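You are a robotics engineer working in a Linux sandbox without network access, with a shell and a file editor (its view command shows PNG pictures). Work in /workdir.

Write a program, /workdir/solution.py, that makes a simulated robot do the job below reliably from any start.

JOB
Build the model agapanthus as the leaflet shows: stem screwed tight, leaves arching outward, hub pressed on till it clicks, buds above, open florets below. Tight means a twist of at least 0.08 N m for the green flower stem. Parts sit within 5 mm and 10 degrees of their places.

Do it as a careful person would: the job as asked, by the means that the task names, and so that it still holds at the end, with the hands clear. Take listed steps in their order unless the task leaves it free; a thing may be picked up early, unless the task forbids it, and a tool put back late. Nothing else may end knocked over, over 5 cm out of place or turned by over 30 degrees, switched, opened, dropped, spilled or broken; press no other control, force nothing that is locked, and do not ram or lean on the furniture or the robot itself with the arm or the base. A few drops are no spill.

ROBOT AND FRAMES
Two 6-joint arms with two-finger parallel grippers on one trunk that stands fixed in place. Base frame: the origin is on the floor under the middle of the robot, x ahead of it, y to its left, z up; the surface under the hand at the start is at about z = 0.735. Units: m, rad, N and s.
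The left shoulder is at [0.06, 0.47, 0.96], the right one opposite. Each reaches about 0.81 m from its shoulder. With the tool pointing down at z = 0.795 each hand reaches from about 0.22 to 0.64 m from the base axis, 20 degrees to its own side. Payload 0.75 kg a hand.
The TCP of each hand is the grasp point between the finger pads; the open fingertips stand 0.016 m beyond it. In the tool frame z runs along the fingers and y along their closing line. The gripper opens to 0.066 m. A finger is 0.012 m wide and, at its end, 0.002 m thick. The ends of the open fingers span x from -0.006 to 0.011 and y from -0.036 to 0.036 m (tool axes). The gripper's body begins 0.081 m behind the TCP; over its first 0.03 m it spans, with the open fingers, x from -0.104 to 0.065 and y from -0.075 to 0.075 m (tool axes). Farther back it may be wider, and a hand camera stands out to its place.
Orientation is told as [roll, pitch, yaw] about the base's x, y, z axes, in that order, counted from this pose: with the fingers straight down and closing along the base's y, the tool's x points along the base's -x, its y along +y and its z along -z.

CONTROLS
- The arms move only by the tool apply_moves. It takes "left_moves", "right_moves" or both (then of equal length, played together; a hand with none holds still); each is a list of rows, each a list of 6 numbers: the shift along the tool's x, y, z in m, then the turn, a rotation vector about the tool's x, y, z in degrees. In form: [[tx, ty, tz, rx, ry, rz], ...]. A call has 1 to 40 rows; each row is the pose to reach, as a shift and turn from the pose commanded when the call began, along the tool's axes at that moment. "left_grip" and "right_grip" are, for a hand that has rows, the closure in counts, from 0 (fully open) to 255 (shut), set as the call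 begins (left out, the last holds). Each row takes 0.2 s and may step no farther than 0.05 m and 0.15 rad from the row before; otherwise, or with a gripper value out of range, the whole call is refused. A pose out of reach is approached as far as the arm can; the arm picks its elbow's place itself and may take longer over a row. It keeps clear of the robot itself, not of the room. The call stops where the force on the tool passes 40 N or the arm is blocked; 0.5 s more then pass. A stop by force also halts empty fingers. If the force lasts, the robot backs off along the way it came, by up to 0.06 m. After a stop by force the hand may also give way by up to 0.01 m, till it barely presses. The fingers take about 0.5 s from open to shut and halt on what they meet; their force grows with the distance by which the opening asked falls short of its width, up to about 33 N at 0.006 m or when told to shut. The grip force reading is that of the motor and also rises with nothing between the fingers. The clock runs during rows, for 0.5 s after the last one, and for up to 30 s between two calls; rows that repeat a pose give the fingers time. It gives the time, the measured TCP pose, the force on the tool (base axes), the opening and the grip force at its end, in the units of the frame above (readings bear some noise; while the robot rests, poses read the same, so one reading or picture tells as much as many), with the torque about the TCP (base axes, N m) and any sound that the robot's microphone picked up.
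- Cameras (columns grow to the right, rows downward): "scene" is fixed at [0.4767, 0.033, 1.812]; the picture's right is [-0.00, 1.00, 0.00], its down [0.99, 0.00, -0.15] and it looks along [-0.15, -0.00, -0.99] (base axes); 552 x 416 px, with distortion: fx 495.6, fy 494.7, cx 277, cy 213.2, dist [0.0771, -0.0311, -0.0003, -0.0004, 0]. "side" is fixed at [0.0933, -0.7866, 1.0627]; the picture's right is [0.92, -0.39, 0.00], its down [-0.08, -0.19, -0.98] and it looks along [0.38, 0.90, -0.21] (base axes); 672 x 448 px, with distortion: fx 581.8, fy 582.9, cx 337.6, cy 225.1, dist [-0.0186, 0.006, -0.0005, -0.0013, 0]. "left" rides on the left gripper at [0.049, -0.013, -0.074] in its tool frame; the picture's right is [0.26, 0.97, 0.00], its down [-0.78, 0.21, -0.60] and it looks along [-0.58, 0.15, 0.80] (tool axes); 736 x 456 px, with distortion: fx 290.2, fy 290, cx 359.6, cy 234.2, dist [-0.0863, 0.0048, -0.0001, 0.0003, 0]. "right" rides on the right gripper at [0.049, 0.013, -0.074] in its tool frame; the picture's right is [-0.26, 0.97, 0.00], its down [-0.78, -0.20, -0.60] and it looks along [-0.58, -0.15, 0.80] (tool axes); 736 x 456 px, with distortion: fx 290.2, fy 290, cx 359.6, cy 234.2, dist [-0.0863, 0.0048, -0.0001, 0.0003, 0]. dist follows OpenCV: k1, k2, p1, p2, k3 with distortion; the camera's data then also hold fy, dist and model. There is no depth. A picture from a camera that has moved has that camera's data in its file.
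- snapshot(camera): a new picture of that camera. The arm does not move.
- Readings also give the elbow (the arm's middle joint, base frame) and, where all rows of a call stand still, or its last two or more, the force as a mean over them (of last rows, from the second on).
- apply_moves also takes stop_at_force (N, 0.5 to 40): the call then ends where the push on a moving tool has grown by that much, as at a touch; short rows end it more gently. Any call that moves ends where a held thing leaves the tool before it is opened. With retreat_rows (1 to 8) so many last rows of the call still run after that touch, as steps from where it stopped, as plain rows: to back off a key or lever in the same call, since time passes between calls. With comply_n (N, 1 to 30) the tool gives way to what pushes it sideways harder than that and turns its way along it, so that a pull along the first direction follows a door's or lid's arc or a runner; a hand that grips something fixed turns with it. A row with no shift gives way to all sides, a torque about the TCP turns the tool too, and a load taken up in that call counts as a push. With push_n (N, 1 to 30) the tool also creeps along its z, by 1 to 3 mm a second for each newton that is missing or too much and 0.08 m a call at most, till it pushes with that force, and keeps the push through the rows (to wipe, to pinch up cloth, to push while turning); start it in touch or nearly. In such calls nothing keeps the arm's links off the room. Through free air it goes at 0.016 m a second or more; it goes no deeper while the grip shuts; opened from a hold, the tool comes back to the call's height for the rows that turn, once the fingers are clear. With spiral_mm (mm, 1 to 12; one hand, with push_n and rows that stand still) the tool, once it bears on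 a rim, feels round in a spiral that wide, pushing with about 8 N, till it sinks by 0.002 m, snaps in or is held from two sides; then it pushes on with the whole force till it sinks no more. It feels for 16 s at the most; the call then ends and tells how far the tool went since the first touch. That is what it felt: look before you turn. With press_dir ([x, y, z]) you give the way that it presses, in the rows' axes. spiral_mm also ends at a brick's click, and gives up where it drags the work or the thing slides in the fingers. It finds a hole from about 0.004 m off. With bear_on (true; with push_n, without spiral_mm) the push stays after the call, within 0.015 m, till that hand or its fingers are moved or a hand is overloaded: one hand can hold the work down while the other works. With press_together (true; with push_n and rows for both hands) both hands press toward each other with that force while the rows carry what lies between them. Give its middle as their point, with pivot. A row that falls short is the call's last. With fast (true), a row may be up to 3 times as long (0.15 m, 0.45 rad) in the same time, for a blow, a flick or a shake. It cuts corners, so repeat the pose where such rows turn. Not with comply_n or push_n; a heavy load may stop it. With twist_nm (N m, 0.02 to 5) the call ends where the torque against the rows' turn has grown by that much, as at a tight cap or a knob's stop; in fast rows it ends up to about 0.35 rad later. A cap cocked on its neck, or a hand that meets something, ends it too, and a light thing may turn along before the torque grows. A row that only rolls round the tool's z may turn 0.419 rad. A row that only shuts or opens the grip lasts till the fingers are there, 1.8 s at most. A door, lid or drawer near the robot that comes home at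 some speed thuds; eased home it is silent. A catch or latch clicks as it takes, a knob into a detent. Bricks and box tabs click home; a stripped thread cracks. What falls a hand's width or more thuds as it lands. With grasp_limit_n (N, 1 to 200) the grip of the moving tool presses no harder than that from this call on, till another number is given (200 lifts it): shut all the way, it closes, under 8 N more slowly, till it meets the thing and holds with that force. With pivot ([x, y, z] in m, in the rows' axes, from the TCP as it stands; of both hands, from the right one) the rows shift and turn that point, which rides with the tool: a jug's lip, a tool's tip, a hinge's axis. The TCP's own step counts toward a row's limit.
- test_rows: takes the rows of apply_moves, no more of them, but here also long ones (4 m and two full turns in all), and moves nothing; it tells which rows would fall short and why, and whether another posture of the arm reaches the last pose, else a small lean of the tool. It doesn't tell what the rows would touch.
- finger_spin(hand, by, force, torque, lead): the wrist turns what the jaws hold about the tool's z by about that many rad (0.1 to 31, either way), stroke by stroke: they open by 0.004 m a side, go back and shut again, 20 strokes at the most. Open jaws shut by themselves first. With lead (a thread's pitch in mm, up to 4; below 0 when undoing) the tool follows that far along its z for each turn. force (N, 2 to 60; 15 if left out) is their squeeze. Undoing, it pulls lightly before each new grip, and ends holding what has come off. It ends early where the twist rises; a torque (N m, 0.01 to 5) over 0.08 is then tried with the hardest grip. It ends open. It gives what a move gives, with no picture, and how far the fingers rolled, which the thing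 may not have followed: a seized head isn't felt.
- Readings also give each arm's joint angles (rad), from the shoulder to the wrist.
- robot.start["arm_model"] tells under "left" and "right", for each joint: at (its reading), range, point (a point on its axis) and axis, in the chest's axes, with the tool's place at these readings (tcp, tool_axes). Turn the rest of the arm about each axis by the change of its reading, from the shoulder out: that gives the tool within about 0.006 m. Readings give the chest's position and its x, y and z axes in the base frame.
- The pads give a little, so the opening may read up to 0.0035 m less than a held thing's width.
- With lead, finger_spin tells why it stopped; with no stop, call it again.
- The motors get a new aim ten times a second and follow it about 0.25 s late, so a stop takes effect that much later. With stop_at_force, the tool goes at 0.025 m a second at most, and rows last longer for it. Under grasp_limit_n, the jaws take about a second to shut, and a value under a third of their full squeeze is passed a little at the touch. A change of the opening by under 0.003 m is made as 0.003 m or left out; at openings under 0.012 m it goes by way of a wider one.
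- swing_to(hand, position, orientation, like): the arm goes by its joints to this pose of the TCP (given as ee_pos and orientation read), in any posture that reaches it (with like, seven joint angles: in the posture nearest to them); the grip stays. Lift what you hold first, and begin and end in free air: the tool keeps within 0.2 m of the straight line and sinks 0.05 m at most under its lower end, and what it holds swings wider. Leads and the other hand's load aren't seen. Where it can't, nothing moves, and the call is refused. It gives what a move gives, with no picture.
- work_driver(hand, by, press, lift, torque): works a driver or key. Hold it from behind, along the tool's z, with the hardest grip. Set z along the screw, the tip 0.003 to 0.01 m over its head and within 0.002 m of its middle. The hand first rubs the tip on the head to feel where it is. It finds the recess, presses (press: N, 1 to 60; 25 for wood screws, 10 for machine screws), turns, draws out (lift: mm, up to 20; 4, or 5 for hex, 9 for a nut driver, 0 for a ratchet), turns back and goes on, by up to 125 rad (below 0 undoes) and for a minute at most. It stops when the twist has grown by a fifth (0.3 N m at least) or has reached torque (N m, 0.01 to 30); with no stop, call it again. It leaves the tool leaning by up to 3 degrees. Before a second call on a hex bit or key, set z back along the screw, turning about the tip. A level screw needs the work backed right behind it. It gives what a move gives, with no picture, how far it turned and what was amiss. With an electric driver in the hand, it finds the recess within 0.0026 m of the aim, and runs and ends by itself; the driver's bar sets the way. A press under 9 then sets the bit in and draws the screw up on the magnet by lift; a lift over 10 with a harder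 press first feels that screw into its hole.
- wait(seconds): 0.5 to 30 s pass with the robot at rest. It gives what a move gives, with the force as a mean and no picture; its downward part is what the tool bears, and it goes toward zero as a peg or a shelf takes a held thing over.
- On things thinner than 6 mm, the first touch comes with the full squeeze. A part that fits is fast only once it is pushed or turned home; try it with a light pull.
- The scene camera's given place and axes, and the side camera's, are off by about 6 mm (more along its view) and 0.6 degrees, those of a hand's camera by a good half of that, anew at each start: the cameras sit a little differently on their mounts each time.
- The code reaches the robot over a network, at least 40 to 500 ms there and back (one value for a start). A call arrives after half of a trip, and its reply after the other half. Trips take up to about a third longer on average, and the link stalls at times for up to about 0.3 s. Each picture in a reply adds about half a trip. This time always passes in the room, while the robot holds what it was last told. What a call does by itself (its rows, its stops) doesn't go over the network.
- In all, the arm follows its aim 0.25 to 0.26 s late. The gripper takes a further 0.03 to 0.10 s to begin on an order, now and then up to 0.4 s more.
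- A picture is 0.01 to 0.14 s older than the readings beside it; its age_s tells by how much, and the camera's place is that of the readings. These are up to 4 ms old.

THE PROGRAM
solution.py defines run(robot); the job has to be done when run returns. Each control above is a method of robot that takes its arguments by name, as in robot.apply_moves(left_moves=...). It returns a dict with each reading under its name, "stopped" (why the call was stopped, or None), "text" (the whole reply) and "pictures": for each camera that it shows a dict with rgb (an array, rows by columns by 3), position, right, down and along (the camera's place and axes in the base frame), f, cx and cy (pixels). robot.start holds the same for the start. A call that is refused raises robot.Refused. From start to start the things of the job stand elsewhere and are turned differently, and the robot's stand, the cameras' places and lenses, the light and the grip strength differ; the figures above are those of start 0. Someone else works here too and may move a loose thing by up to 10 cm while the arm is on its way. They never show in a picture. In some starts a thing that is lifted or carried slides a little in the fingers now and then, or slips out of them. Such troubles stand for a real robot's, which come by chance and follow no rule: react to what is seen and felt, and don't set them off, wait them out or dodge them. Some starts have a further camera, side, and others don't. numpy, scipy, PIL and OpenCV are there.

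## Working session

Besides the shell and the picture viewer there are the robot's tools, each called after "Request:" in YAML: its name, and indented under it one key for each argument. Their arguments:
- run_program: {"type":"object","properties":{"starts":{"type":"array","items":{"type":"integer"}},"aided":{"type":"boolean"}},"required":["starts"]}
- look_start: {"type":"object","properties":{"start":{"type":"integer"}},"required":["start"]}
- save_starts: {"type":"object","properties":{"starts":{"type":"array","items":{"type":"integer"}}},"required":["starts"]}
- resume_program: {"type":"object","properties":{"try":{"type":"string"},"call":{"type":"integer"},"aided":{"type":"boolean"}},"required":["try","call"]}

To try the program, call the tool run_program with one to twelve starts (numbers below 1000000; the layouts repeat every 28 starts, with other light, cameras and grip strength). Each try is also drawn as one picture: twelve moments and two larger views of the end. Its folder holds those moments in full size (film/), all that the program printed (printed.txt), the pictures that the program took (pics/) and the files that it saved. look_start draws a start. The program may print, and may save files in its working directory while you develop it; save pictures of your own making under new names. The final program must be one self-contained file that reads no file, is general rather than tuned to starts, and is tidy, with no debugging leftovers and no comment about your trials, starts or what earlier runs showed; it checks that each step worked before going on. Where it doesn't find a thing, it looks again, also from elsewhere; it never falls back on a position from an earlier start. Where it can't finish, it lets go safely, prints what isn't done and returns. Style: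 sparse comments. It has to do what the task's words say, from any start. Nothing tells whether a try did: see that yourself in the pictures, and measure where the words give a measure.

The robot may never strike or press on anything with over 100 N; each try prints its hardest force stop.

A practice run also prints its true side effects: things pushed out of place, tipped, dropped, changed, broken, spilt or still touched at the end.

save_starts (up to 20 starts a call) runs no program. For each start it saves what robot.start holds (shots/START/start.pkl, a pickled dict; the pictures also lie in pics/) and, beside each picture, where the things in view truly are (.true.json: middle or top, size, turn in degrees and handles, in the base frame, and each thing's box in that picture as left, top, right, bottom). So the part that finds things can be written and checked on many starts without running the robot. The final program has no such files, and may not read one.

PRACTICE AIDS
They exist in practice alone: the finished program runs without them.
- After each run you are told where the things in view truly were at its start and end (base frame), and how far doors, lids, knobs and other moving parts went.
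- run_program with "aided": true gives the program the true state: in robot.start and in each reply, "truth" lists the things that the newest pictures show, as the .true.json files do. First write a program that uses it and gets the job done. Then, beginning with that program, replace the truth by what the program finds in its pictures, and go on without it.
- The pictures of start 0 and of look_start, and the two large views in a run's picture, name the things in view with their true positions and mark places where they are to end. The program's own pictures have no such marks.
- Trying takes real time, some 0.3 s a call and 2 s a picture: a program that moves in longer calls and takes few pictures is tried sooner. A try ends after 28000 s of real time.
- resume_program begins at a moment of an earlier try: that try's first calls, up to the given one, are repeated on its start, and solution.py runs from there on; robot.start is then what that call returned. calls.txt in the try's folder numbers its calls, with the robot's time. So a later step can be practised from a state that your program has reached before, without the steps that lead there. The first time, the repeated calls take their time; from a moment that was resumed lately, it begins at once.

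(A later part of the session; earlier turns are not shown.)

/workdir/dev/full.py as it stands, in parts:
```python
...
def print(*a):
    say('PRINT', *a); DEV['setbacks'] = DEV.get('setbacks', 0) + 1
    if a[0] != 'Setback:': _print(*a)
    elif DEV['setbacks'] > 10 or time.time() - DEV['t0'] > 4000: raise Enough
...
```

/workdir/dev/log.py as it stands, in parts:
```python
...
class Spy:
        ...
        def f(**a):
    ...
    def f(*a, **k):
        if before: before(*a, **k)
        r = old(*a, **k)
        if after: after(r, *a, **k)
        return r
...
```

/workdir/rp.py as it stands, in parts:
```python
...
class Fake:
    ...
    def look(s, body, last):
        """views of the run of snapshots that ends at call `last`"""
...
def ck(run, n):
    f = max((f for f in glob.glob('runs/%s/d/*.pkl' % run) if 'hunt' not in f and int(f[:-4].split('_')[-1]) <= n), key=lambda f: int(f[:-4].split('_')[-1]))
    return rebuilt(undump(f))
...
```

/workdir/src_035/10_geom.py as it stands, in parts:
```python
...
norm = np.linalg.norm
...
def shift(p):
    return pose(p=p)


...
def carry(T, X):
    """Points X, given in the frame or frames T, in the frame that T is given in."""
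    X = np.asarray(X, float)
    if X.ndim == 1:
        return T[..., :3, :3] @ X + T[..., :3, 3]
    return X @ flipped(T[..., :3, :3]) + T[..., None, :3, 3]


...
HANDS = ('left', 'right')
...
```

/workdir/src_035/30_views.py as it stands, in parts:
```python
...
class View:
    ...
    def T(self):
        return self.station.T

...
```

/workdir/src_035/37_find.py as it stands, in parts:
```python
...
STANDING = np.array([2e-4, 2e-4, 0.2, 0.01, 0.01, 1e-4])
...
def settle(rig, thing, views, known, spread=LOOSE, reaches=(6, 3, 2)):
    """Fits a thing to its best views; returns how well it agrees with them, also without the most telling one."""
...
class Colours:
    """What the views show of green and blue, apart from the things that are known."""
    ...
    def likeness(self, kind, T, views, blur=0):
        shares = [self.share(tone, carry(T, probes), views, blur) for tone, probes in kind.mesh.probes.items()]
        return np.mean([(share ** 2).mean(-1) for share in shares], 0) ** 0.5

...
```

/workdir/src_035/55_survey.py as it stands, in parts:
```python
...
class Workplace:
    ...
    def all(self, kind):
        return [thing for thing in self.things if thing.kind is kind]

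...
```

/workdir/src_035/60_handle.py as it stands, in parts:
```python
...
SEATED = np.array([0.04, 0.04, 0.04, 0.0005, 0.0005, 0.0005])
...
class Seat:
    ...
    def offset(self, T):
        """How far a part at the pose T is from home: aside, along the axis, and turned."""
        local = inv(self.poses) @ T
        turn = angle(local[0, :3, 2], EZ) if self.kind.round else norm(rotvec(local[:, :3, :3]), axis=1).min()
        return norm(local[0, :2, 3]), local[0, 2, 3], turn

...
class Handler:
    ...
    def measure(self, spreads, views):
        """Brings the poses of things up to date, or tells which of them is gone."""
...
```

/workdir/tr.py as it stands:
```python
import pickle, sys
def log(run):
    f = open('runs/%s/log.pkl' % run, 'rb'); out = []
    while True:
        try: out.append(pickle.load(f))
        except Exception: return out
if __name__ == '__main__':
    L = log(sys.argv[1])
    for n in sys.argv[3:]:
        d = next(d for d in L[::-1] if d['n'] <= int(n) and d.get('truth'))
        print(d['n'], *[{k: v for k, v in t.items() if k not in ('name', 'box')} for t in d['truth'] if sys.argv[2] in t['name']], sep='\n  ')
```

View /workdir/runs/035_start19/film.png

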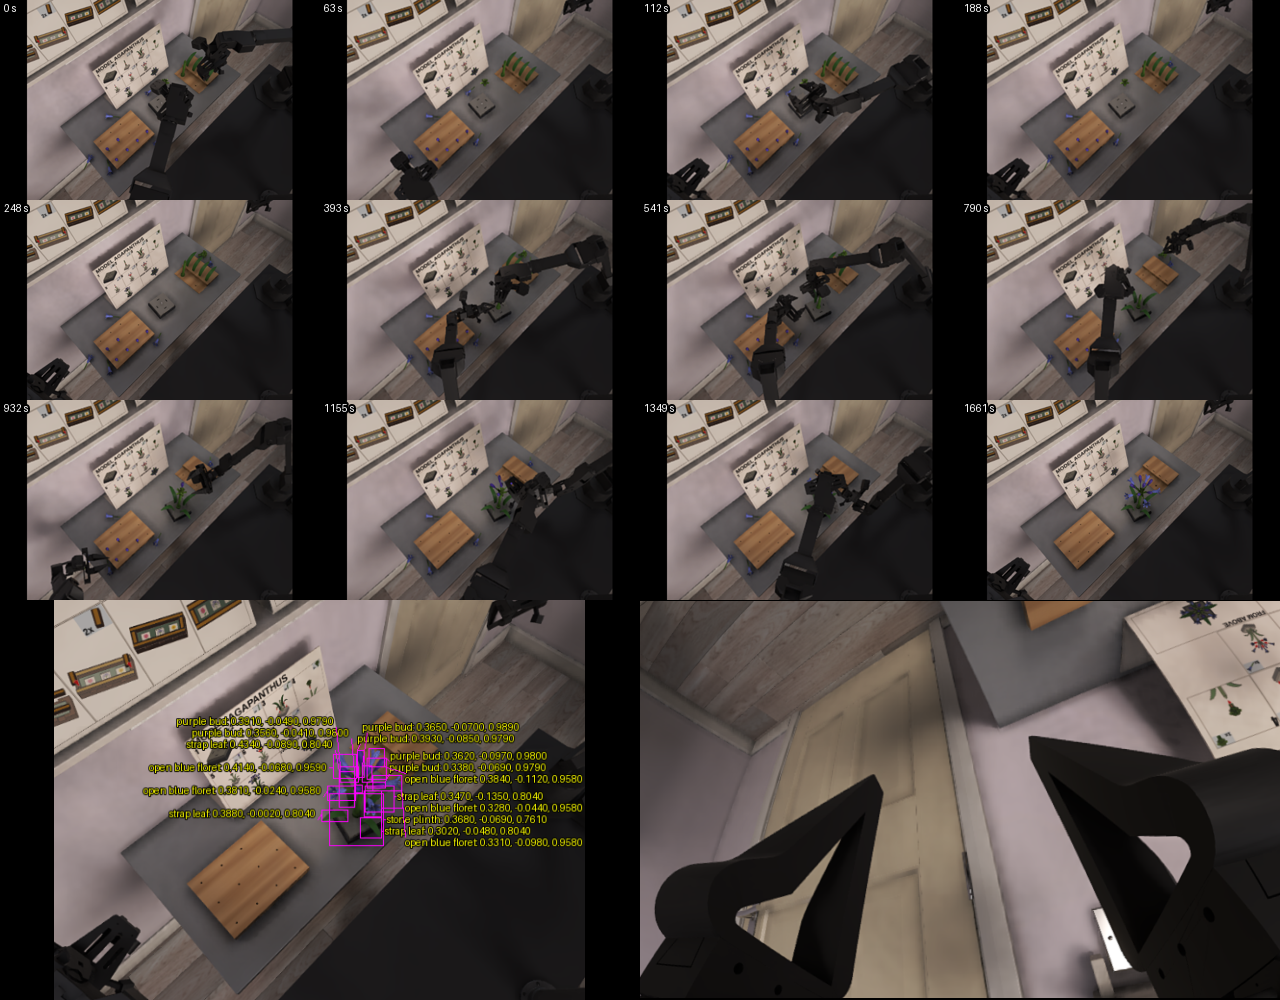

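```bash
cd /workdir && cat > t51.py <<'EOF'
from rp import *
for run in sys.argv[1:]:
    F=Fake(run); n=max(F.L); b=ck(run,n)
    S=[k for k in F.L if F.L[k]['call']=='snapshot' and F.L[k]['args']['camera'] in HANDS][-4:]
    views=[w for k in S for w in F.look(b.body,k)]
    b.handler.measure({b.plinth: STANDING}, views)
    for name, hs, sp, reaches in (('old',[0],0.0005,(6,3,2)),('loose',[0],0.002,(8,5,3,2)),('hyp',[0,.002,.004,.006],0.002,(6,3,2))):
        out=[]
        for seat in b.seats:
            if seat.play and seat.part:
                t=seat.part; keep=t.T
                rests=np.concatenate([shift(h*seat.T[:3,2])@seat.rests() for h in hs])
                t.T=rests[Colours(views,[o for o in b.place.things if o is not t]).likeness(t.kind,rests,views).argmax()]
                s=settle(b.place.rig,t,views,b.place.things,np.r_[[.04]*3,[sp]*3],reaches)
                out.append('%s%.1f,%.1f,%.0f(%.0f)'%(seat.name[0],*(np.array(seat.offset(t.T))*[1e3,1e3,57.3]),100*s)); t.T=keep
        print(run[-2:],name,*out)
EOF
export OMP_NUM_THREADS=1 OPENBLAS_NUM_THREADS=1; (python t51.py 035_start18 035_start17 > o1.txt 2>&1 & python t51.py 035_start20 033_start0 > o2.txt 2>&1; wait); cat o1.txt o2.txt
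```

```text
18 old l0.5,-0.2,4(91) l0.4,-0.0,5(68) l0.4,0.1,4(95) l0.5,0.0,4(93) b1.1,-0.4,7(84) b0.6,-0.1,6(85) b0.9,-0.6,7(85) b0.7,-0.3,6(92) b0.7,-0.1,7(87) b0.5,-0.0,5(90) f0.8,0.0,7(88) f0.7,-0.7,7(89) f0.7,-0.3,7(90) f0.5,0.2,10(74) f0.7,-0.1,7(45)
18 loose l0.5,-0.6,4(92) l0.2,-0.3,4(70) l0.9,0.3,4(93) l0.4,-0.1,4(94) b1.5,-0.7,7(86) b0.4,-0.3,6(84) b1.2,-1.0,7(84) b0.8,-0.7,6(93) b0.3,-0.5,6(87) b0.4,-0.1,5(89) f0.8,-0.0,7(88) f0.7,-1.4,7(89) f0.7,-0.7,7(89) f1.4,2.4,8(77) f0.4,-0.7,7(45)
18 hyp l0.5,-0.5,4(92) l0.2,-0.3,4(70) l0.9,0.4,4(93) l0.5,-0.1,4(94) b1.6,-0.5,7(85) b0.5,-0.3,6(86) b1.2,-0.9,7(88) b0.6,0.9,6(66) b0.7,0.2,7(87) b0.4,0.0,5(89) f1.0,0.7,7(70) f0.7,-1.4,7(88) f0.7,-0.7,7(89) f0.5,3.5,6(20) f0.5,-0.7,7(45)
17 old l0.5,-0.4,4(95) l0.6,-0.1,4(95) l0.4,-0.0,4(93) l0.5,-0.1,4(94) b0.6,0.3,7(86) b0.5,0.2,6(86) b1.0,0.0,6(87) b0.9,0.0,5(90) b0.6,0.2,6(89) b0.7,0.4,6(78) f0.8,0.1,7(80) f0.9,-0.4,6(89) f0.8,-0.2,5(87) f0.8,0.1,6(80) f0.8,0.1,6(89)
17 loose l0.7,-1.3,4(95) l0.7,-0.7,4(96) l0.5,-0.1,4(92) l0.8,-0.7,4(92) b0.3,0.7,7(88) b0.3,0.2,6(88) b1.6,0.2,6(87) b1.2,-0.0,5(90) b0.1,0.5,6(89) b0.8,0.8,6(77) f1.1,0.1,7(80) f1.1,-0.7,6(90) f1.2,-0.7,6(87) f1.3,0.2,6(80) f1.2,0.4,6(89)
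17 hyp l0.7,-1.3,4(95) l0.7,-0.7,4(96) l0.5,-0.1,4(91) l0.7,-0.7,4(93) b0.4,1.0,7(89) b0.4,0.7,6(86) b1.7,0.6,6(88) b1.3,0.4,5(90) b0.2,0.4,6(89) b0.8,0.9,6(78) f1.1,0.1,7(80) f1.1,-0.8,6(90) f1.2,-0.7,6(87) f1.3,0.2,6(80) f1.3,1.0,6(88)
20 old l0.5,-0.0,4(96) l0.4,0.0,3(96) l0.4,0.2,4(92) l0.6,-0.0,4(96) b0.6,-0.2,6(88) b0.8,-0.3,7(89) b0.8,-0.2,7(92) b0.6,-0.0,6(91) b0.5,0.2,6(89) b0.8,0.0,6(90) f0.8,-0.2,6(83) f0.7,-0.5,6(86) f0.7,-0.1,7(89) f0.7,0.1,7(83) f0.8,0.1,6(89)
20 loose l0.4,-0.1,4(96) l0.3,-0.2,3(96) l0.6,0.4,4(91) l1.0,-0.1,4(97) b0.6,-0.3,6(88) b0.8,-0.6,7(90) b0.8,-0.3,7(92) b0.9,-0.1,6(92) b0.6,0.2,6(90) b0.8,0.0,6(90) f0.9,-0.6,7(80) f0.6,-1.0,6(87) f0.9,-0.5,8(84) f1.0,0.3,7(83) f0.8,0.1,6(89)
20 hyp l0.4,-0.1,4(96) l0.3,-0.1,3(96) l0.6,0.4,4(91) l1.0,-0.1,4(96) b0.6,-0.3,6(88) b0.8,-0.4,7(89) b0.8,-0.3,7(92) b0.8,0.2,6(91) b0.6,0.2,6(89) b0.8,0.6,6(88) f1.0,-0.2,7(81) f0.7,-0.8,6(86) f0.8,-0.4,7(88) f1.0,0.3,7(83) f0.8,0.3,6(88)
t0 old l0.4,0.0,3(92) l0.4,0.1,4(93) l0.4,-0.0,4(90) l0.4,0.0,4(97) b0.7,-0.4,7(84) b0.7,-0.2,5(82) b0.9,-0.4,6(86) b0.8,-0.1,7(87) b0.7,-0.0,7(86) b0.7,-0.2,7(90) f0.7,-0.0,7(79) f0.7,-0.5,6(89) f0.6,-0.5,7(85) f0.7,-0.1,7(81) f0.7,0.0,7(53)
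t0 loose l0.2,-0.3,3(93) l0.3,0.1,3(93) l0.2,-0.2,3(90) l0.3,-0.1,4(97) b0.6,-0.7,6(84) b0.8,-0.5,5(85) b1.0,-0.8,7(85) b0.8,-0.3,7(88) b0.7,-0.1,7(85) b0.8,-0.3,7(90) f0.9,-0.3,7(81) f0.5,-1.3,6(89) f0.3,-1.4,6(85) f0.4,-0.6,7(83) f0.7,-0.0,7(45)
t0 hyp l0.2,-0.3,3(92) l0.3,0.1,3(94) l0.3,-0.2,3(90) l0.3,-0.0,4(97) b0.9,-0.5,7(85) b0.8,-0.1,5(84) b1.0,-0.6,7(86) b1.0,0.2,7(80) b0.8,0.4,8(86) b0.8,-0.2,7(91) f0.7,0.1,7(80) f0.5,-1.3,6(89) f0.2,-1.4,6(85) f0.4,-0.6,7(82) f0.8,0.7,7(60)
```

```bash
cd /workdir && grep -n "FLORET = " -B22 -A6 src/25_parts.py | tail -32; cat > t51.py <<'EOF'
from rp import *
R = {}
for run in sys.argv[1:]:
    run = run.split('/')[-1]; F=Fake(run); n=max(F.L); b=ck(run,n)
    if not all(s.part for s in b.seats): continue
    S=[k for k in F.L if F.L[k]['call']=='snapshot' and F.L[k]['args']['camera'] in HANDS][-4:]
    views=[w for k in S for w in F.look(b.body,k)]
    b.handler.measure({b.plinth: STANDING}, views)
    for seat in b.seats:
        t=seat.part; rests=seat.rests()
        if seat.play: t.T=rests[Colours(views,[o for o in b.place.things if o is not t]).likeness(t.kind,rests,views).argmax()]
        s=settle(b.place.rig,t,views,b.place.things,np.r_[[.04]*3,[0.002]*3] if seat.play else SEATED,(6,4,3,3,2))
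        d=norm(carry(rests,t.kind.centre)-t.centre,axis=1).min()*1e3
        if s>.55:
            R.setdefault(seat.name,[]).append(d)
            if d>1.6: print(run,seat.name,round(d,1),round(s,2),(np.array(seat.offset(t.T))*[1e3,1e3,57.3]).round(1))
for k in R: print(k,len(R[k]),np.percentile(R[k],[50,90,98,100]).round(1))
EOF
export OMP_NUM_THREADS=1 OPENBLAS_NUM_THREADS=1; (python t51.py runs/035_* > o1.txt 2>&1 & python t51.py runs/034_* > o2.txt 2>&1; wait); cat o1.txt o2.txt
```

```text
82-
83-BENCH = Kind('bench', block(-350, 132, -484, 484, -20, 0), block(0, 4, -212, 212, 0, 303, 'grey', spin(LEAN, 1)),
84-             block(4, 6, -218, 218, 0, 308, None, spin(LEAN, 1)),
85-             block(115, 117, -800, 700, 0, 480), block(15, 117, -560, 560, 485, 700), grain=0.012)
86-BOARD = Kind('bud board', block(-95, 95, -125, 125, 0, 24.6, 'wood'), grain=0.005)
87-RACK = Kind('leaf rack', block(-100, 100, -89.3, 15.4, 0, 23, 'wood'), block(-100, 100, 14.4, 85, 0, 3.5, 'wood'),
88-            *[lathe([(2.8, 0), (2.8, 10)], None, peg, 6) for peg in RACK_PEGS], grain=0.005)
89-PLINTH = Kind('plinth', block(-55, 55, -55, 55, 0, 23.3, 'grey'), block(-50, 50, -50, 50, 23.3, 39.4, 'grey'),
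90-              lathe([(2.94, 38.4), (2.94, 49.1), (1.94, 51.6)], 'grey'),
91-              *[block(-1.95, 1.95, -7.6, 7.6, 0, 0.01, 'hole', slot) for slot in SLOTS], grain=0.004)
92-STEM = Kind('stem', lathe([(12.4, 0), (12.4, 13.4)], 'green'), lathe([(6.6, 12.4), (6.6, 134.5)], 'green', sides=16),
93-            lathe([(3.9, 133.5), (3.9, 142.4), (2.5, 145.2)], 'green'), round=True, centre=(0, 0, 58))
94-LEAF = Kind('leaf', strap([(0, 0, 14, 2.85), (0, 20.9, 15, 2.85), (0.3, 39.3, 18, 2.7), (5.7, 59.1, 20, 2.5),
95-                           (16.9, 76.6, 20, 2.3), (34, 88.3, 18.1, 2.1), (53.2, 92, 13.1, 1.9), (70.7, 87.7, 2.5, 1.7)]),
96-            centre=(13, 0, 53))
97-HUB = Kind('hub', lathe([(7.3, 0), (7.3, 22.5)], 'green'),
98-           lathe([(13 * np.sin(a), 27.5 - 13 * np.cos(a)) for a in np.linspace(0.4, 2.2, 6)], 'green', sides=16),
99-           *[lathe([(4.6, 9), (4.6, 27), (3.7, 27), (2.5, 22), (0.1, 15)], 'green', T) for T in BUD_TUBES + FLORET_TUBES],
100-           centre=(0, 0, 31))
101-BUD = Kind('bud', lathe([(1.4, 0), (2.2, 2.5), (2.2, 40.6)], 'green'),
102-           lathe([(2.27, 37.6), (3.5, 44), (5.7, 52), (6.8, 60), (6.9, 67), (5.5, 73), (2.85, 76.5), (1.2, 77.5)], 'purple'),
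103-           round=True, centre=(0, 0, 55))
104:FLORET = Kind('floret', lathe([(1.4, 0), (2.25, 2.5), (2.25, 39.8)], 'green'),
105-              lathe([(2.1, 37.8), (3.5, 40.8), (5.6, 46), (6.2, 53), (6.2, 60)], 'blue'),
106-              lathe([(7.5, 59), (11, 68), (18, 75)], 'ragged blue'), round=True, centre=(0, 0, 48))
107-
108-
109-def finger(*rings, tone=None, side=1, opening=0.0):
110-    return loft([(oblong(*ring) + EY * opening / 2) * [1, side, 1] for ring in rings], tone)
035_start17 stem 2.3 0.81 [ 0.  -1.2  1.9]
035_start17 hub 3.8 0.87 [1.4 0.4 4.5]
035_start17 bud 3.4 0.88 [1.9 0.6 6.8]
035_start17 bud 2.9 0.87 [0.8 1.6 4.2]
035_start17 bud 1.9 0.91 [1.2 1.  4.4]
035_start17 bud 2.5 0.9 [ 1.8 -0.1  7.6]
035_start17 bud 3.0 0.78 [ 2.  -0.1  7.2]
035_start17 floret 2.0 0.9 [1.9 0.8 5.2]
035_start17 floret 2.5 0.87 [1.4 1.3 5.3]
035_start18 bud 2.6 0.83 [ 0.5 -0.6  7.2]
035_start18 bud 2.3 0.93 [ 0.8 -0.4  6.4]
035_start18 bud 2.9 0.88 [ 0.7 -0.4  5.2]
035_start18 floret 1.9 0.89 [ 0.5 -1.1  7.4]
035_start18 floret 4.4 0.67 [1.5 2.5 8.2]
035_start19 bud 1.9 0.83 [ 0.4 -0.8  6.3]
035_start19 bud 1.8 0.91 [ 0.7 -0.5  4.9]
035_start19 floret 2.3 0.91 [ 0.8 -0.5  6.1]
035_start20 bud 4.4 0.9 [ 0.6 -0.5  6.6]
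035_start20 bud 2.2 0.93 [ 0.7 -0.3  6.8]
035_start20 floret 3.7 0.82 [ 0.8 -0.5  7.7]
035_start21 bud 2.3 0.92 [ 0.6 -0.7  5.4]
035_start21 bud 2.0 0.88 [ 0.5 -0.3  5.7]
035_start23 floret 2.2 0.88 [ 0.8 -0.8  5.7]
035_start24 bud 3.3 0.85 [ 0.8 -0.3  6.3]
035_start24 bud 2.3 0.88 [1.  0.1 6.2]
035_start24 floret 1.8 0.78 [ 0.3 -0.6  6. ]
stem 8 [0.7 1.3 2.1 2.3]
leaf 32 [0.6 0.9 1.4 1.5]
hub 8 [0.8 1.8 3.4 3.8]
bud 48 [1.1 2.9 3.5 4.4]
floret 39 [1.1 2.3 3.9 4.4]
034_start1 bud 2.0 0.89 [ 0.4 -0.5  5.8]
034_start1 bud 3.1 0.91 [ 0.6 -0.4  7.1]
034_start1 floret 1.7 0.83 [ 0.4 -0.7  7.1]
034_start15 bud 2.7 0.87 [ 0.7 -0.3  5.4]
034_start15 bud 3.7 0.86 [ 1.  -0.2  6.5]
034_start15 bud 2.4 0.82 [ 0.9 -0.4  6.3]
034_start15 bud 1.8 0.84 [ 0.8 -0.2  6.2]
034_start15 bud 2.8 0.82 [ 1.1 -0.3  6.8]
034_start15 floret 2.4 0.83 [ 0.6 -0.6  5.8]
034_start15 floret 2.9 0.87 [ 1.6 -0.3  6.5]
034_start16 bud 2.9 0.91 [ 0.6 -0.4  6.8]
034_start16 bud 3.0 0.89 [ 1.  -0.3  6.4]
034_start16 bud 3.0 0.92 [ 0.8 -0.1  5.8]
034_start16 floret 2.5 0.81 [0.5 0.3 7. ]
034_start2 bud 2.6 0.81 [ 1.  -0.5  5.6]
034_start3 bud 3.1 0.93 [1.6 0.4 7.2]
034_start3 floret 2.5 0.91 [ 0.9 -0.5  6.3]
034_start4 bud 1.8 0.86 [ 0.8 -0.6  6.3]
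034_start4 floret 1.7 0.76 [ 0.4 -0.4  5.1]
034_start6 leaf 1.7 0.91 [ 0.4 -1.1  3.7]
034_start6 leaf 1.7 0.91 [ 0.5 -1.1  4.3]
034_start6 bud 3.1 0.9 [0.3 0.3 5.5]
034_start6 bud 3.2 0.83 [ 0.9 -0.2  6.3]
034_start6 bud 2.8 0.91 [ 0.9 -0.   5.8]
stem 7 [0.6 0.9 1.2 1.2]
leaf 28 [0.6 1.2 1.7 1.7]
hub 7 [0.8 1.3 1.5 1.5]
bud 42 [1.3 3.1 3.3 3.7]
floret 33 [1.  2.3 2.7 2.9]
```

```bash
cd /workdir && wc -l src/*.py && cat src/60_handle.py
```

```text
   232 src/10_geom.py
   113 src/20_shapes.py
   148 src/25_parts.py
   262 src/30_views.py
   158 src/35_fit.py
   228 src/37_find.py
   150 src/40_plan.py
   103 src/45_grips.py
   197 src/50_motion.py
   229 src/55_survey.py
   114 src/58_planner.py
   341 src/60_handle.py
   281 src/70_task.py
  2556 total


# ---------------------------------------------------------------- handling

AT_REST = np.array([0.03, 0.03, 0.03, 0.002, 0.002, 0.0005])
UPRIGHT = np.array([0.002, 0.002, 0.03, 0.002, 0.002, 0.0005])
IN_HAND = np.array([0.03, 0.15, 0.03, 0.005, 0.001, 0.005])
SEATED = np.array([0.04, 0.04, 0.04, 0.0005, 0.0005, 0.0005])
TOPS = {BENCH: ((-0.325, -0.45, 0), (0, 0.45, 0)), BOARD: ((-0.095, -0.125, 0.0246), (0.095, 0.125, 0.0246))}


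class Seat:
    """Where a part belongs: its equally good poses on its base, how deep it goes in, how much of that takes force,
    and how far it can lean there."""

    def __init__(self, kind, base, poses, depth, tight=0.0, play=0.0):
        self.name, self.kind, self.base, self.depth, self.tight, self.play = kind.name, kind, base, depth, tight, play
        self.local = turned(poses, kind)
        self.part, self.poor_lookouts = None, []

    @property
    def poses(self):
        return self.base.T @ self.local

    @property
    def T(self):
        return self.base.T @ self.local[0]

    def offset(self, T):
        """How far a part at the pose T is from home: aside, along the axis, and turned."""
        local = inv(self.poses) @ T
        turn = angle(local[0, :3, 2], EZ) if self.kind.round else norm(rotvec(local[:, :3, :3]), axis=1).min()
        return norm(local[0, :2, 3]), local[0, 2, 3], turn

    def rests(self):
        """The poses that a loosely fitting part may lean into."""
        leans = self.play * np.r_[axis_rot(2, np.radians(np.arange(0, 360, 20)))[..., 0], [0 * EX]]
        poses = self.T @ shift(self.depth / 2 * EZ) @ pose(rot(leans)) @ shift(-self.depth / 2 * EZ)
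        heights = carry(poses, self.kind.centre)[:, 2]
        return poses[heights < heights.min() + (0.001 if np.ptp(heights) < 0.001 else 0.0002)]

    def holds(self, thing):
        aside, height, turn = self.offset(thing.T)
        return aside < 0.003 and -0.004 < height < self.tight + 0.003 and turn < 0.21

    def fill(self, thing):
        self.part = thing
        self.base.riders += (thing,)

    def vacate(self):
        self.base.riders = tuple(rider for rider in self.base.riders if rider is not self.part)
        self.part = None


class Handler:
    """Takes parts up and brings them to their seats, under the eyes of both hands."""

    def __init__(self, place):
        self.place, self.body, self.rig, self.arms, self.rng = place, place.body, place.rig, place.arms, place.rng
        self.planner = Planner(place)

    def where(self, thing):
        return self.arms[thing.holder].tool @ thing.T if thing.holder else thing.T

    def fit(self, spreads, views, reaches):
        """Fits things to views, the last of which shows the arms as they stand."""
        flowers = [rider for thing in spreads if thing.kind is HUB for rider in thing.riders]
        outlines = fit(self.rig, spreads, views, self.place.things, reaches, guides=flowers)
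        for arm in self.arms.values():
            arm.correction = views[-1].stations[arm.hand].tool @ inv(arm.calibration.tool(arm.q))
        return outlines

    def measure(self, spreads, views):
        """Brings the poses of things up to date, or tells which of them is gone."""
        before = {thing: thing.T for thing in self.place.things}
        for reaches in ((10, 5, 3, 2), (28, 14, 7, 4, 2)):
            outlines = self.fit(spreads, views, reaches)
            doubtful = [thing for thing in spreads if agreement(outlines[thing]) < (0.55 if reaches[0] < 20 else 0.4)]
            if not doubtful:
                return
            for thing, T in before.items():
                thing.T = T
            for thing in doubtful:
                if thing.holder and reaches[0] < 20:
                    self.find_load(self.arms[thing.holder], views[-2:])
        raise Lost(doubtful[-1])

    def find_load(self, arm, views):
        """Measures how the load lies between the pads, where it may have slid and swung."""
        thing, results = arm.load, []
        if arm.opening < SHUT:
            raise Lost(thing)

        def guesses(starts):
            yield starts[0]
            slips = self.rng.normal(size=(2000, 3)) * [0.005, 0.3, 0.005] * self.rng.uniform(0.1, 2, (2000, 1))
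            poses = shift(PAD) @ spin(slips[:, 1], 1) @ shift(slips * [1, 0, 1] - PAD) @ self.rng.choice(starts, 2000)
            colours = Colours(views, [other for other in self.place.things if other is not thing])
            poses = poses[np.argsort(-colours.likeness(thing.kind, views[-1].stations[arm.hand].tool @ poses, views))[:30]]
            yield from poses[spread_out(carry(poses, thing.mesh.probes[thing.kind.hue]).reshape(30, -1), 6)]

        for thing.T in guesses([thing.T, inv(thing.tool_for(arm.hold))]):
            lines = self.fit({thing: IN_HAND}, views, (24, 12, 6, 3, 2))[thing]
            found, expected = np.sum([line.tally() for line in lines], 0)
            results.append((found - 0.3 * expected, agreement(lines), thing.T))
            if agreement(lines) > 0.8:
                break
        _, score, thing.T = max(results, key=lambda result: result[0])
        if score < 0.35:
            thing.T = inv(thing.tool_for(arm.hold))
            raise Lost(thing)

    def watch(self, arm, mouth, postures, shunned=()):
        """Brings the other hand's camera to where it sees a mouth and what enters it, across the arm's own line of sight."""
        points = carry(mouth, np.r_[grid((-0.007, 0.007), (-0.007, 0.007), (0.001,)), np.outer(np.arange(0.002, 0.04, 0.007), EZ)])
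        across = unit(np.cross(mouth[:3, 2], arm.calibration.camera(postures[-1])[:3, 3] - mouth[:3, 3]))
        self.place.aim_camera(arm.other, points, (0.13, 0.3), 0.35 if mouth[2, 3] < TABLE + 0.1 else 0.0, shunned,
                              self.place.room(more=[arm.cloud(q) for q in postures]),
                              standing(self.place.things) + arm.meshes(postures[-1]), across)

    def narrow(self, arm, opening):
        """Closes an empty hand down to an opening, in a place where nothing gets between its fingers."""
        if opening < arm.opening - 0.001:
            if self.place.room(arm).clearance(arm.tool, hand_balls(*np.arange(opening, arm.opening, 0.008))) < 0.003:
                self.place.park(arm)
            arm.grip(opening)

    def approach(self, arm, thing, grip, views=(), short=0.0):
        """Brings the hand round a thing by sight. If that fails, it backs off."""
        spread = IN_HAND if thing.holder else UPRIGHT if thing.kind is PLINTH else LOOSE if views else AT_REST
        cameras, views = HANDS if thing.holder else [arm.hand], list(views)
        self.narrow(arm, grip.opening)
        postures = arm.calibration.joints(self.where(thing) @ thing.tool_for(grip) @ APPROACH)[0]
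        if thing.holder:
            arm.travel(postures[0], self.place.room(arm))
        else:
            self.place.go(arm, postures)
        arm.grip(grip.opening)
        with self.way_back(arm):
            for back, stride in ((0.015, 0.005), (short, 0.002)):
                views += self.body.look(*cameras)
                self.measure({thing: spread}, views)
                goal = self.where(thing) @ thing.tool_for(grip)
                if thing.holder and Room([cloud_of(arm.other.meshes(arm.other.q))]).clearance(goal, arm.balls()) < 0:
                    raise Failure('the %s has shifted in the hand' % thing.kind.name)
                arm.reach(goal @ shift(-back * EZ), 0.0012, tries=4, stride=stride)

    @contextmanager
    def way_back(self, arm):
        start = arm.tool
        try:
            yield
        except Failure:
            arm.step(start, 0.003)
            raise

    def close(self, arm, thing, grip):
        arm.hold = grip
        arm.grip(0, grasp_limit_n=grip.force)
        if not max(grip.width - 0.007, SHUT) < arm.opening < grip.width + 0.003:
            raise Failure('the fingers missed the %s' % thing.kind.name)

    def bear(self, arm, thing):
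        if thing.kind is LEAF:
            thing.squeeze(np.clip((arm.opening + 0.0002) / arm.hold.width, 0.75, 1), arm.hold.tool)
        thing.T, thing.holder, arm.load = inv(thing.tool_for(arm.hold)), arm.hand, thing

    def release(self, arm, rests=()):
        """Opens and draws back so as to stay clear of everything, also of a load that leans into one of some poses."""
        thing, hold, arm.load, arm.hold = arm.load, arm.hold, None, None
        room, clouds, options = self.place.room(arm), [], []
        if thing:
            thing.T, thing.holder = arm.tool @ thing.T, None
            thing.squeeze(1)
            clouds = [carry(T, thing.mesh.skin) for T in (thing.T, *rests)]
        ways = -unit(grid((-1.2, -0.6, -0.25, 0, 0.25, 0.6, 1.2), (-0.25, 0, 0.25), (1,)))
        runs = arm.tool @ shift(ways[:, None] * np.linspace(0.004, BACKS[0], 7)[:, None])
        part, awkward = Room(clouds, 0), 0.05 * np.minimum(effort(arm.calibration, runs)[1], 30) + 0.1 * angle(ways, -EZ)
        least = max(hold.opening, arm.opening + 0.006 * bool(hold.width))
        for opening in np.arange(least, least + 0.025, 0.006) if hold.width else [least]:
            balls = hand_balls(opening)
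            if room.clearance(arm.tool, balls) < min(room.clearance(arm.tool, hand_balls(least)) - 0.0005, 0.003):
                break
            gaps = np.minimum(room.clearance(runs, balls), part.clearance(runs, balls))
            costs = 3 * (ramp(gaps, 0.008, -0.004) ** 2).mean(1) + awkward + 3 * opening
            options.append((costs.min(), opening, costs.argmin()))
        _, opening, way = min(options)
        arm.grip(opening)
        arm.step(runs[way, -1], 0.004)

    def take(self, thing, visit):
        arm, end_on = visit.arm, thing.T @ shift([-0.2 * EZ, 0.2 * EZ])
        shunned = [arm.calibration.camera(visit.postures[0]), *end_on]
        views = [] if at_home(thing) else self.place.peek(arm, thing.centre, (0.16, 0.24), 0.45, shunned)
        if views:
            self.measure({thing: AT_REST}, views)
        self.approach(arm, thing, visit.grip, views)
        self.close(arm, thing, visit.grip)
        lifted = shift(0.04 * way_out(thing)) @ arm.tool
        self.bear(arm, thing)
        arm.step(lifted, 0.004)
        self.find_load(arm, self.body.look(arm.hand))

    def hand_over(self, meeting):
        giver, taker, thing = meeting.giver, meeting.giver.other, meeting.giver.load
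        self.place.go(giver, meeting.posture)
        self.approach(taker, thing, meeting.grip)
        self.close(taker, thing, meeting.grip)
        giver.load = None
        self.bear(taker, thing)
        self.release(giver)
        self.find_load(taker, self.body.look(*HANDS))

    def sight(self, arm, seat, afresh=False):
        """Measures the load and its seat in both hands' pictures."""
        views = self.body.look(*HANDS)
        if afresh:
            self.find_load(arm, views)
        self.measure({arm.load: IN_HAND, seat.base: UPRIGHT}, views)
        return seat.offset(self.where(arm.load))

    def sits(self, seat, thing, views):
        """Whether the views show a part in its seat. If they leave a doubt, closer ones are added to them."""
        for closer in (0, 3):
            views += self.place.close_ups(thing.centre, closer, views, lowest=0.1)
            if seat.play:
                colours, rests = Colours(views[-4:], [other for other in self.place.things if other is not thing]), seat.rests()
                thing.T = rests[colours.likeness(thing.kind, rests, views[-4:]).argmax()]
            if self.place.confirm(thing, views, 0.55, SEATED, (6, 3, 2)) and seat.holds(thing):
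                return True
        return False

    def insert(self, seat, visit):
        """Sets the load into the mouth of its seat, lets it down, and checks that it sits there once it is let go."""
        arm, thing = visit.arm, visit.arm.load

        def above(height):
            return seat.poses[visit.choice] @ shift(height * EZ) @ inv(thing.T)

        def enter():
            for gap in (0.007, 0.002, 0.002, 0.002):
                aside, height, _ = self.sight(arm, seat, afresh=gap > 0.002)
                if aside < 0.0007 and height < seat.depth + 0.0035:
                    break
                if self.place.room(arm).clearance(above(seat.tight), hand_balls(arm.opening)) < -0.001:
                    raise Failure('the %s has shifted in the hand' % thing.kind.name)
                arm.reach(above(seat.depth + gap), gap / 5, thing.T[:3, 3], 6)
            heights = [np.inf, np.inf, seat.depth + 0.001]
            while heights[-1] > seat.tight + 0.0008 and heights[-1] < heights[-3] - 0.0008:
                arm.step(above(max(heights[-1] - 0.005, seat.tight - 0.001)), 0.002)
                aside, height, _ = self.sight(arm, seat)
                if aside > 0.002 + 0.15 * (seat.depth - height):
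                    break
                heights.append(height)
            else:
                if height < seat.tight + 0.4 * (seat.depth - seat.tight):
                    return True
            arm.step(shift((seat.depth + 0.007 - height) * seat.T[:3, 2]) @ arm.tool)
            return False

        for _ in range(2):
            self.watch(arm, seat.T @ shift(seat.depth * EZ), visit.postures[::2], seat.poor_lookouts)
            self.measure({seat.base: UPRIGHT}, self.body.look(arm.other.hand))
            if not self.place.go(arm, visit.postures[-1]):
                break
        with self.way_back(arm):
            if not any(enter() for _ in range(4)):
                seat.poor_lookouts.append(arm.other.calibration.camera(arm.other.q))
                raise Failure('the %s does not go into its seat' % seat.name)
        self.release(arm, seat.rests() if seat.play else ())
        if not self.sits(seat, thing, self.body.look(*HANDS)):
            raise Lost(thing)

    def bring(self, thing, seat, step):
        """Carries out a plan from its first step on, planning anew each time the thing is in a new hold."""
        for _ in range(5):
            if step is None:
                break
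            if not thing.holder:
                self.take(thing, step)
            elif isinstance(step, Meeting):
                self.hand_over(step)
            else:
                return self.insert(seat, step)
            step = self.planner.plan([thing], seat)[1]
        raise Blocked('the %s could not be got into a fitting hold' % seat.name)

    def shove(self, thing):
        """Pushes a part that no grip gets at with the shut fingertips, to where one does. It has to be found again."""
        start, room, options = thing.T, self.place.room(without=[thing]), []
        skin, shut = carry(start, thing.mesh.skin), Grip(shift([-0.003, 0, -0.013]), 0, 0, 200, 0, False)
        itself, proud = Room([skin], 0), skin[skin[:, 2] > skin[:, 2].min() + 0.008]
        for way in axis_rot(2, self.rng.uniform(0, 2 * np.pi, 24))[:, :, 0] * self.rng.uniform(0.02, 0.06, (24, 1)):
            gaps = room.tree.query(proud + np.linspace(0, way, 6)[:, None])[0].min(1)
            line = skin[np.abs(np.cross(unit(way), skin - thing.centre)[:, 2]) < 0.01]
            tips = pose(frame(self.rng.normal(size=(600, 3)) * [0.5, 0.5, 0] - EZ, self.rng.normal(size=(600, 3))),
                        self.rng.choice(line, 600) - 0.008 * unit(way))
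            tips = tips[itself.clearance(tips[:, None] @ shut.tool @ APPROACH, hand_balls(0)).min(1) > 0.001]
            low, high = np.array(TOPS[BENCH]) - carry(inv(self.place.one(BENCH).T), thing.centre + way)
            if len(tips) and gaps.min() >= min(gaps[0], 0.004) and max(*low[:2], -high[1]) < -0.02:
                thing.T = shift(way) @ start
                ease = min([visit.cost + visit.grip.dislike for visit in self.planner.takings(thing)] + [8 + 30 * way[0]])
                thing.T = start
                options += [(Visit(arm, room, shut, tips, [way / 2, way]), way, ease) for arm in self.arms.values() if not arm.load]
        options = [option for option in options if np.isfinite(option[0].cost)]
        if options:
            visit, way, _ = min(options, key=lambda option: option[0].cost + option[2])
            grip = shut._replace(tool=inv(start) @ visit.arm.calibration.tool(visit.postures[2]))
            self.approach(visit.arm, thing, grip)
            visit.arm.hold = grip
            visit.arm.step(shift(way + 0.005 * unit(way)) @ visit.arm.tool)
            self.release(visit.arm)
            self.place.forget(thing)

    def free_spots(self, clear_of):
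        """Points on the table and on the board, and how much room there is around each."""
        bench, spots, spaces = self.place.one(BENCH), [], []
        for top in [bench, *self.place.all(BOARD)]:
            low, high = np.array(TOPS[top.kind])
            local = self.rng.uniform(low, high, (3000, 3))
            others = cKDTree(np.concatenate([cloud_of(standing(set(self.place.things) - {bench, top})), *clear_of])[:, :2])
            spots.append(carry(top.T, local))
            spaces.append(np.minimum(others.query(spots[-1][:, :2])[0] - 0.01, np.minimum(local - low, high - local)[:, :2].min(1)))
        return np.concatenate(spots), np.concatenate(spaces)

    def put_down(self, arm, clear_of=()):
        """Lays the load on a free spot, if possible as it would rest there. It has to be found again."""
        thing, room = arm.load, self.place.room(more=clear_of)
        spots, spaces = self.free_spots(clear_of)
        resting = spin(self.rng.uniform(0, 2 * np.pi, 1500)) @ self.rng.choice(thing.kind.rests, 1500)
        anyhow = pose(Rotation.random(1500, self.rng).as_matrix())
        for parts, share in ((resting, 1), (resting, 0.8), (anyhow, 1), (anyhow, 0.6)):
            chosen = self.rng.choice(spots[spaces >= share * min(thing.mesh.radius + 0.005, spaces.max())], len(parts))
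            offsets = np.c_[carry(parts, thing.mesh.middle)[:, :2], thing.kind.lowest(parts) - 0.002]
            visit = Visit(arm, room, arm.hold._replace(tool=inv(thing.T)), shift(chosen - offsets) @ parts, [0.03 * EZ])
            if np.isfinite(visit.cost):
                self.place.go(arm, visit.postures[::-1])
                arm.step(arm.calibration.tool(visit.postures[-2]))
                self.release(arm)
                return self.place.forget(thing)
        raise Blocked('there is no place to put the %s down' % thing.kind.name)
```

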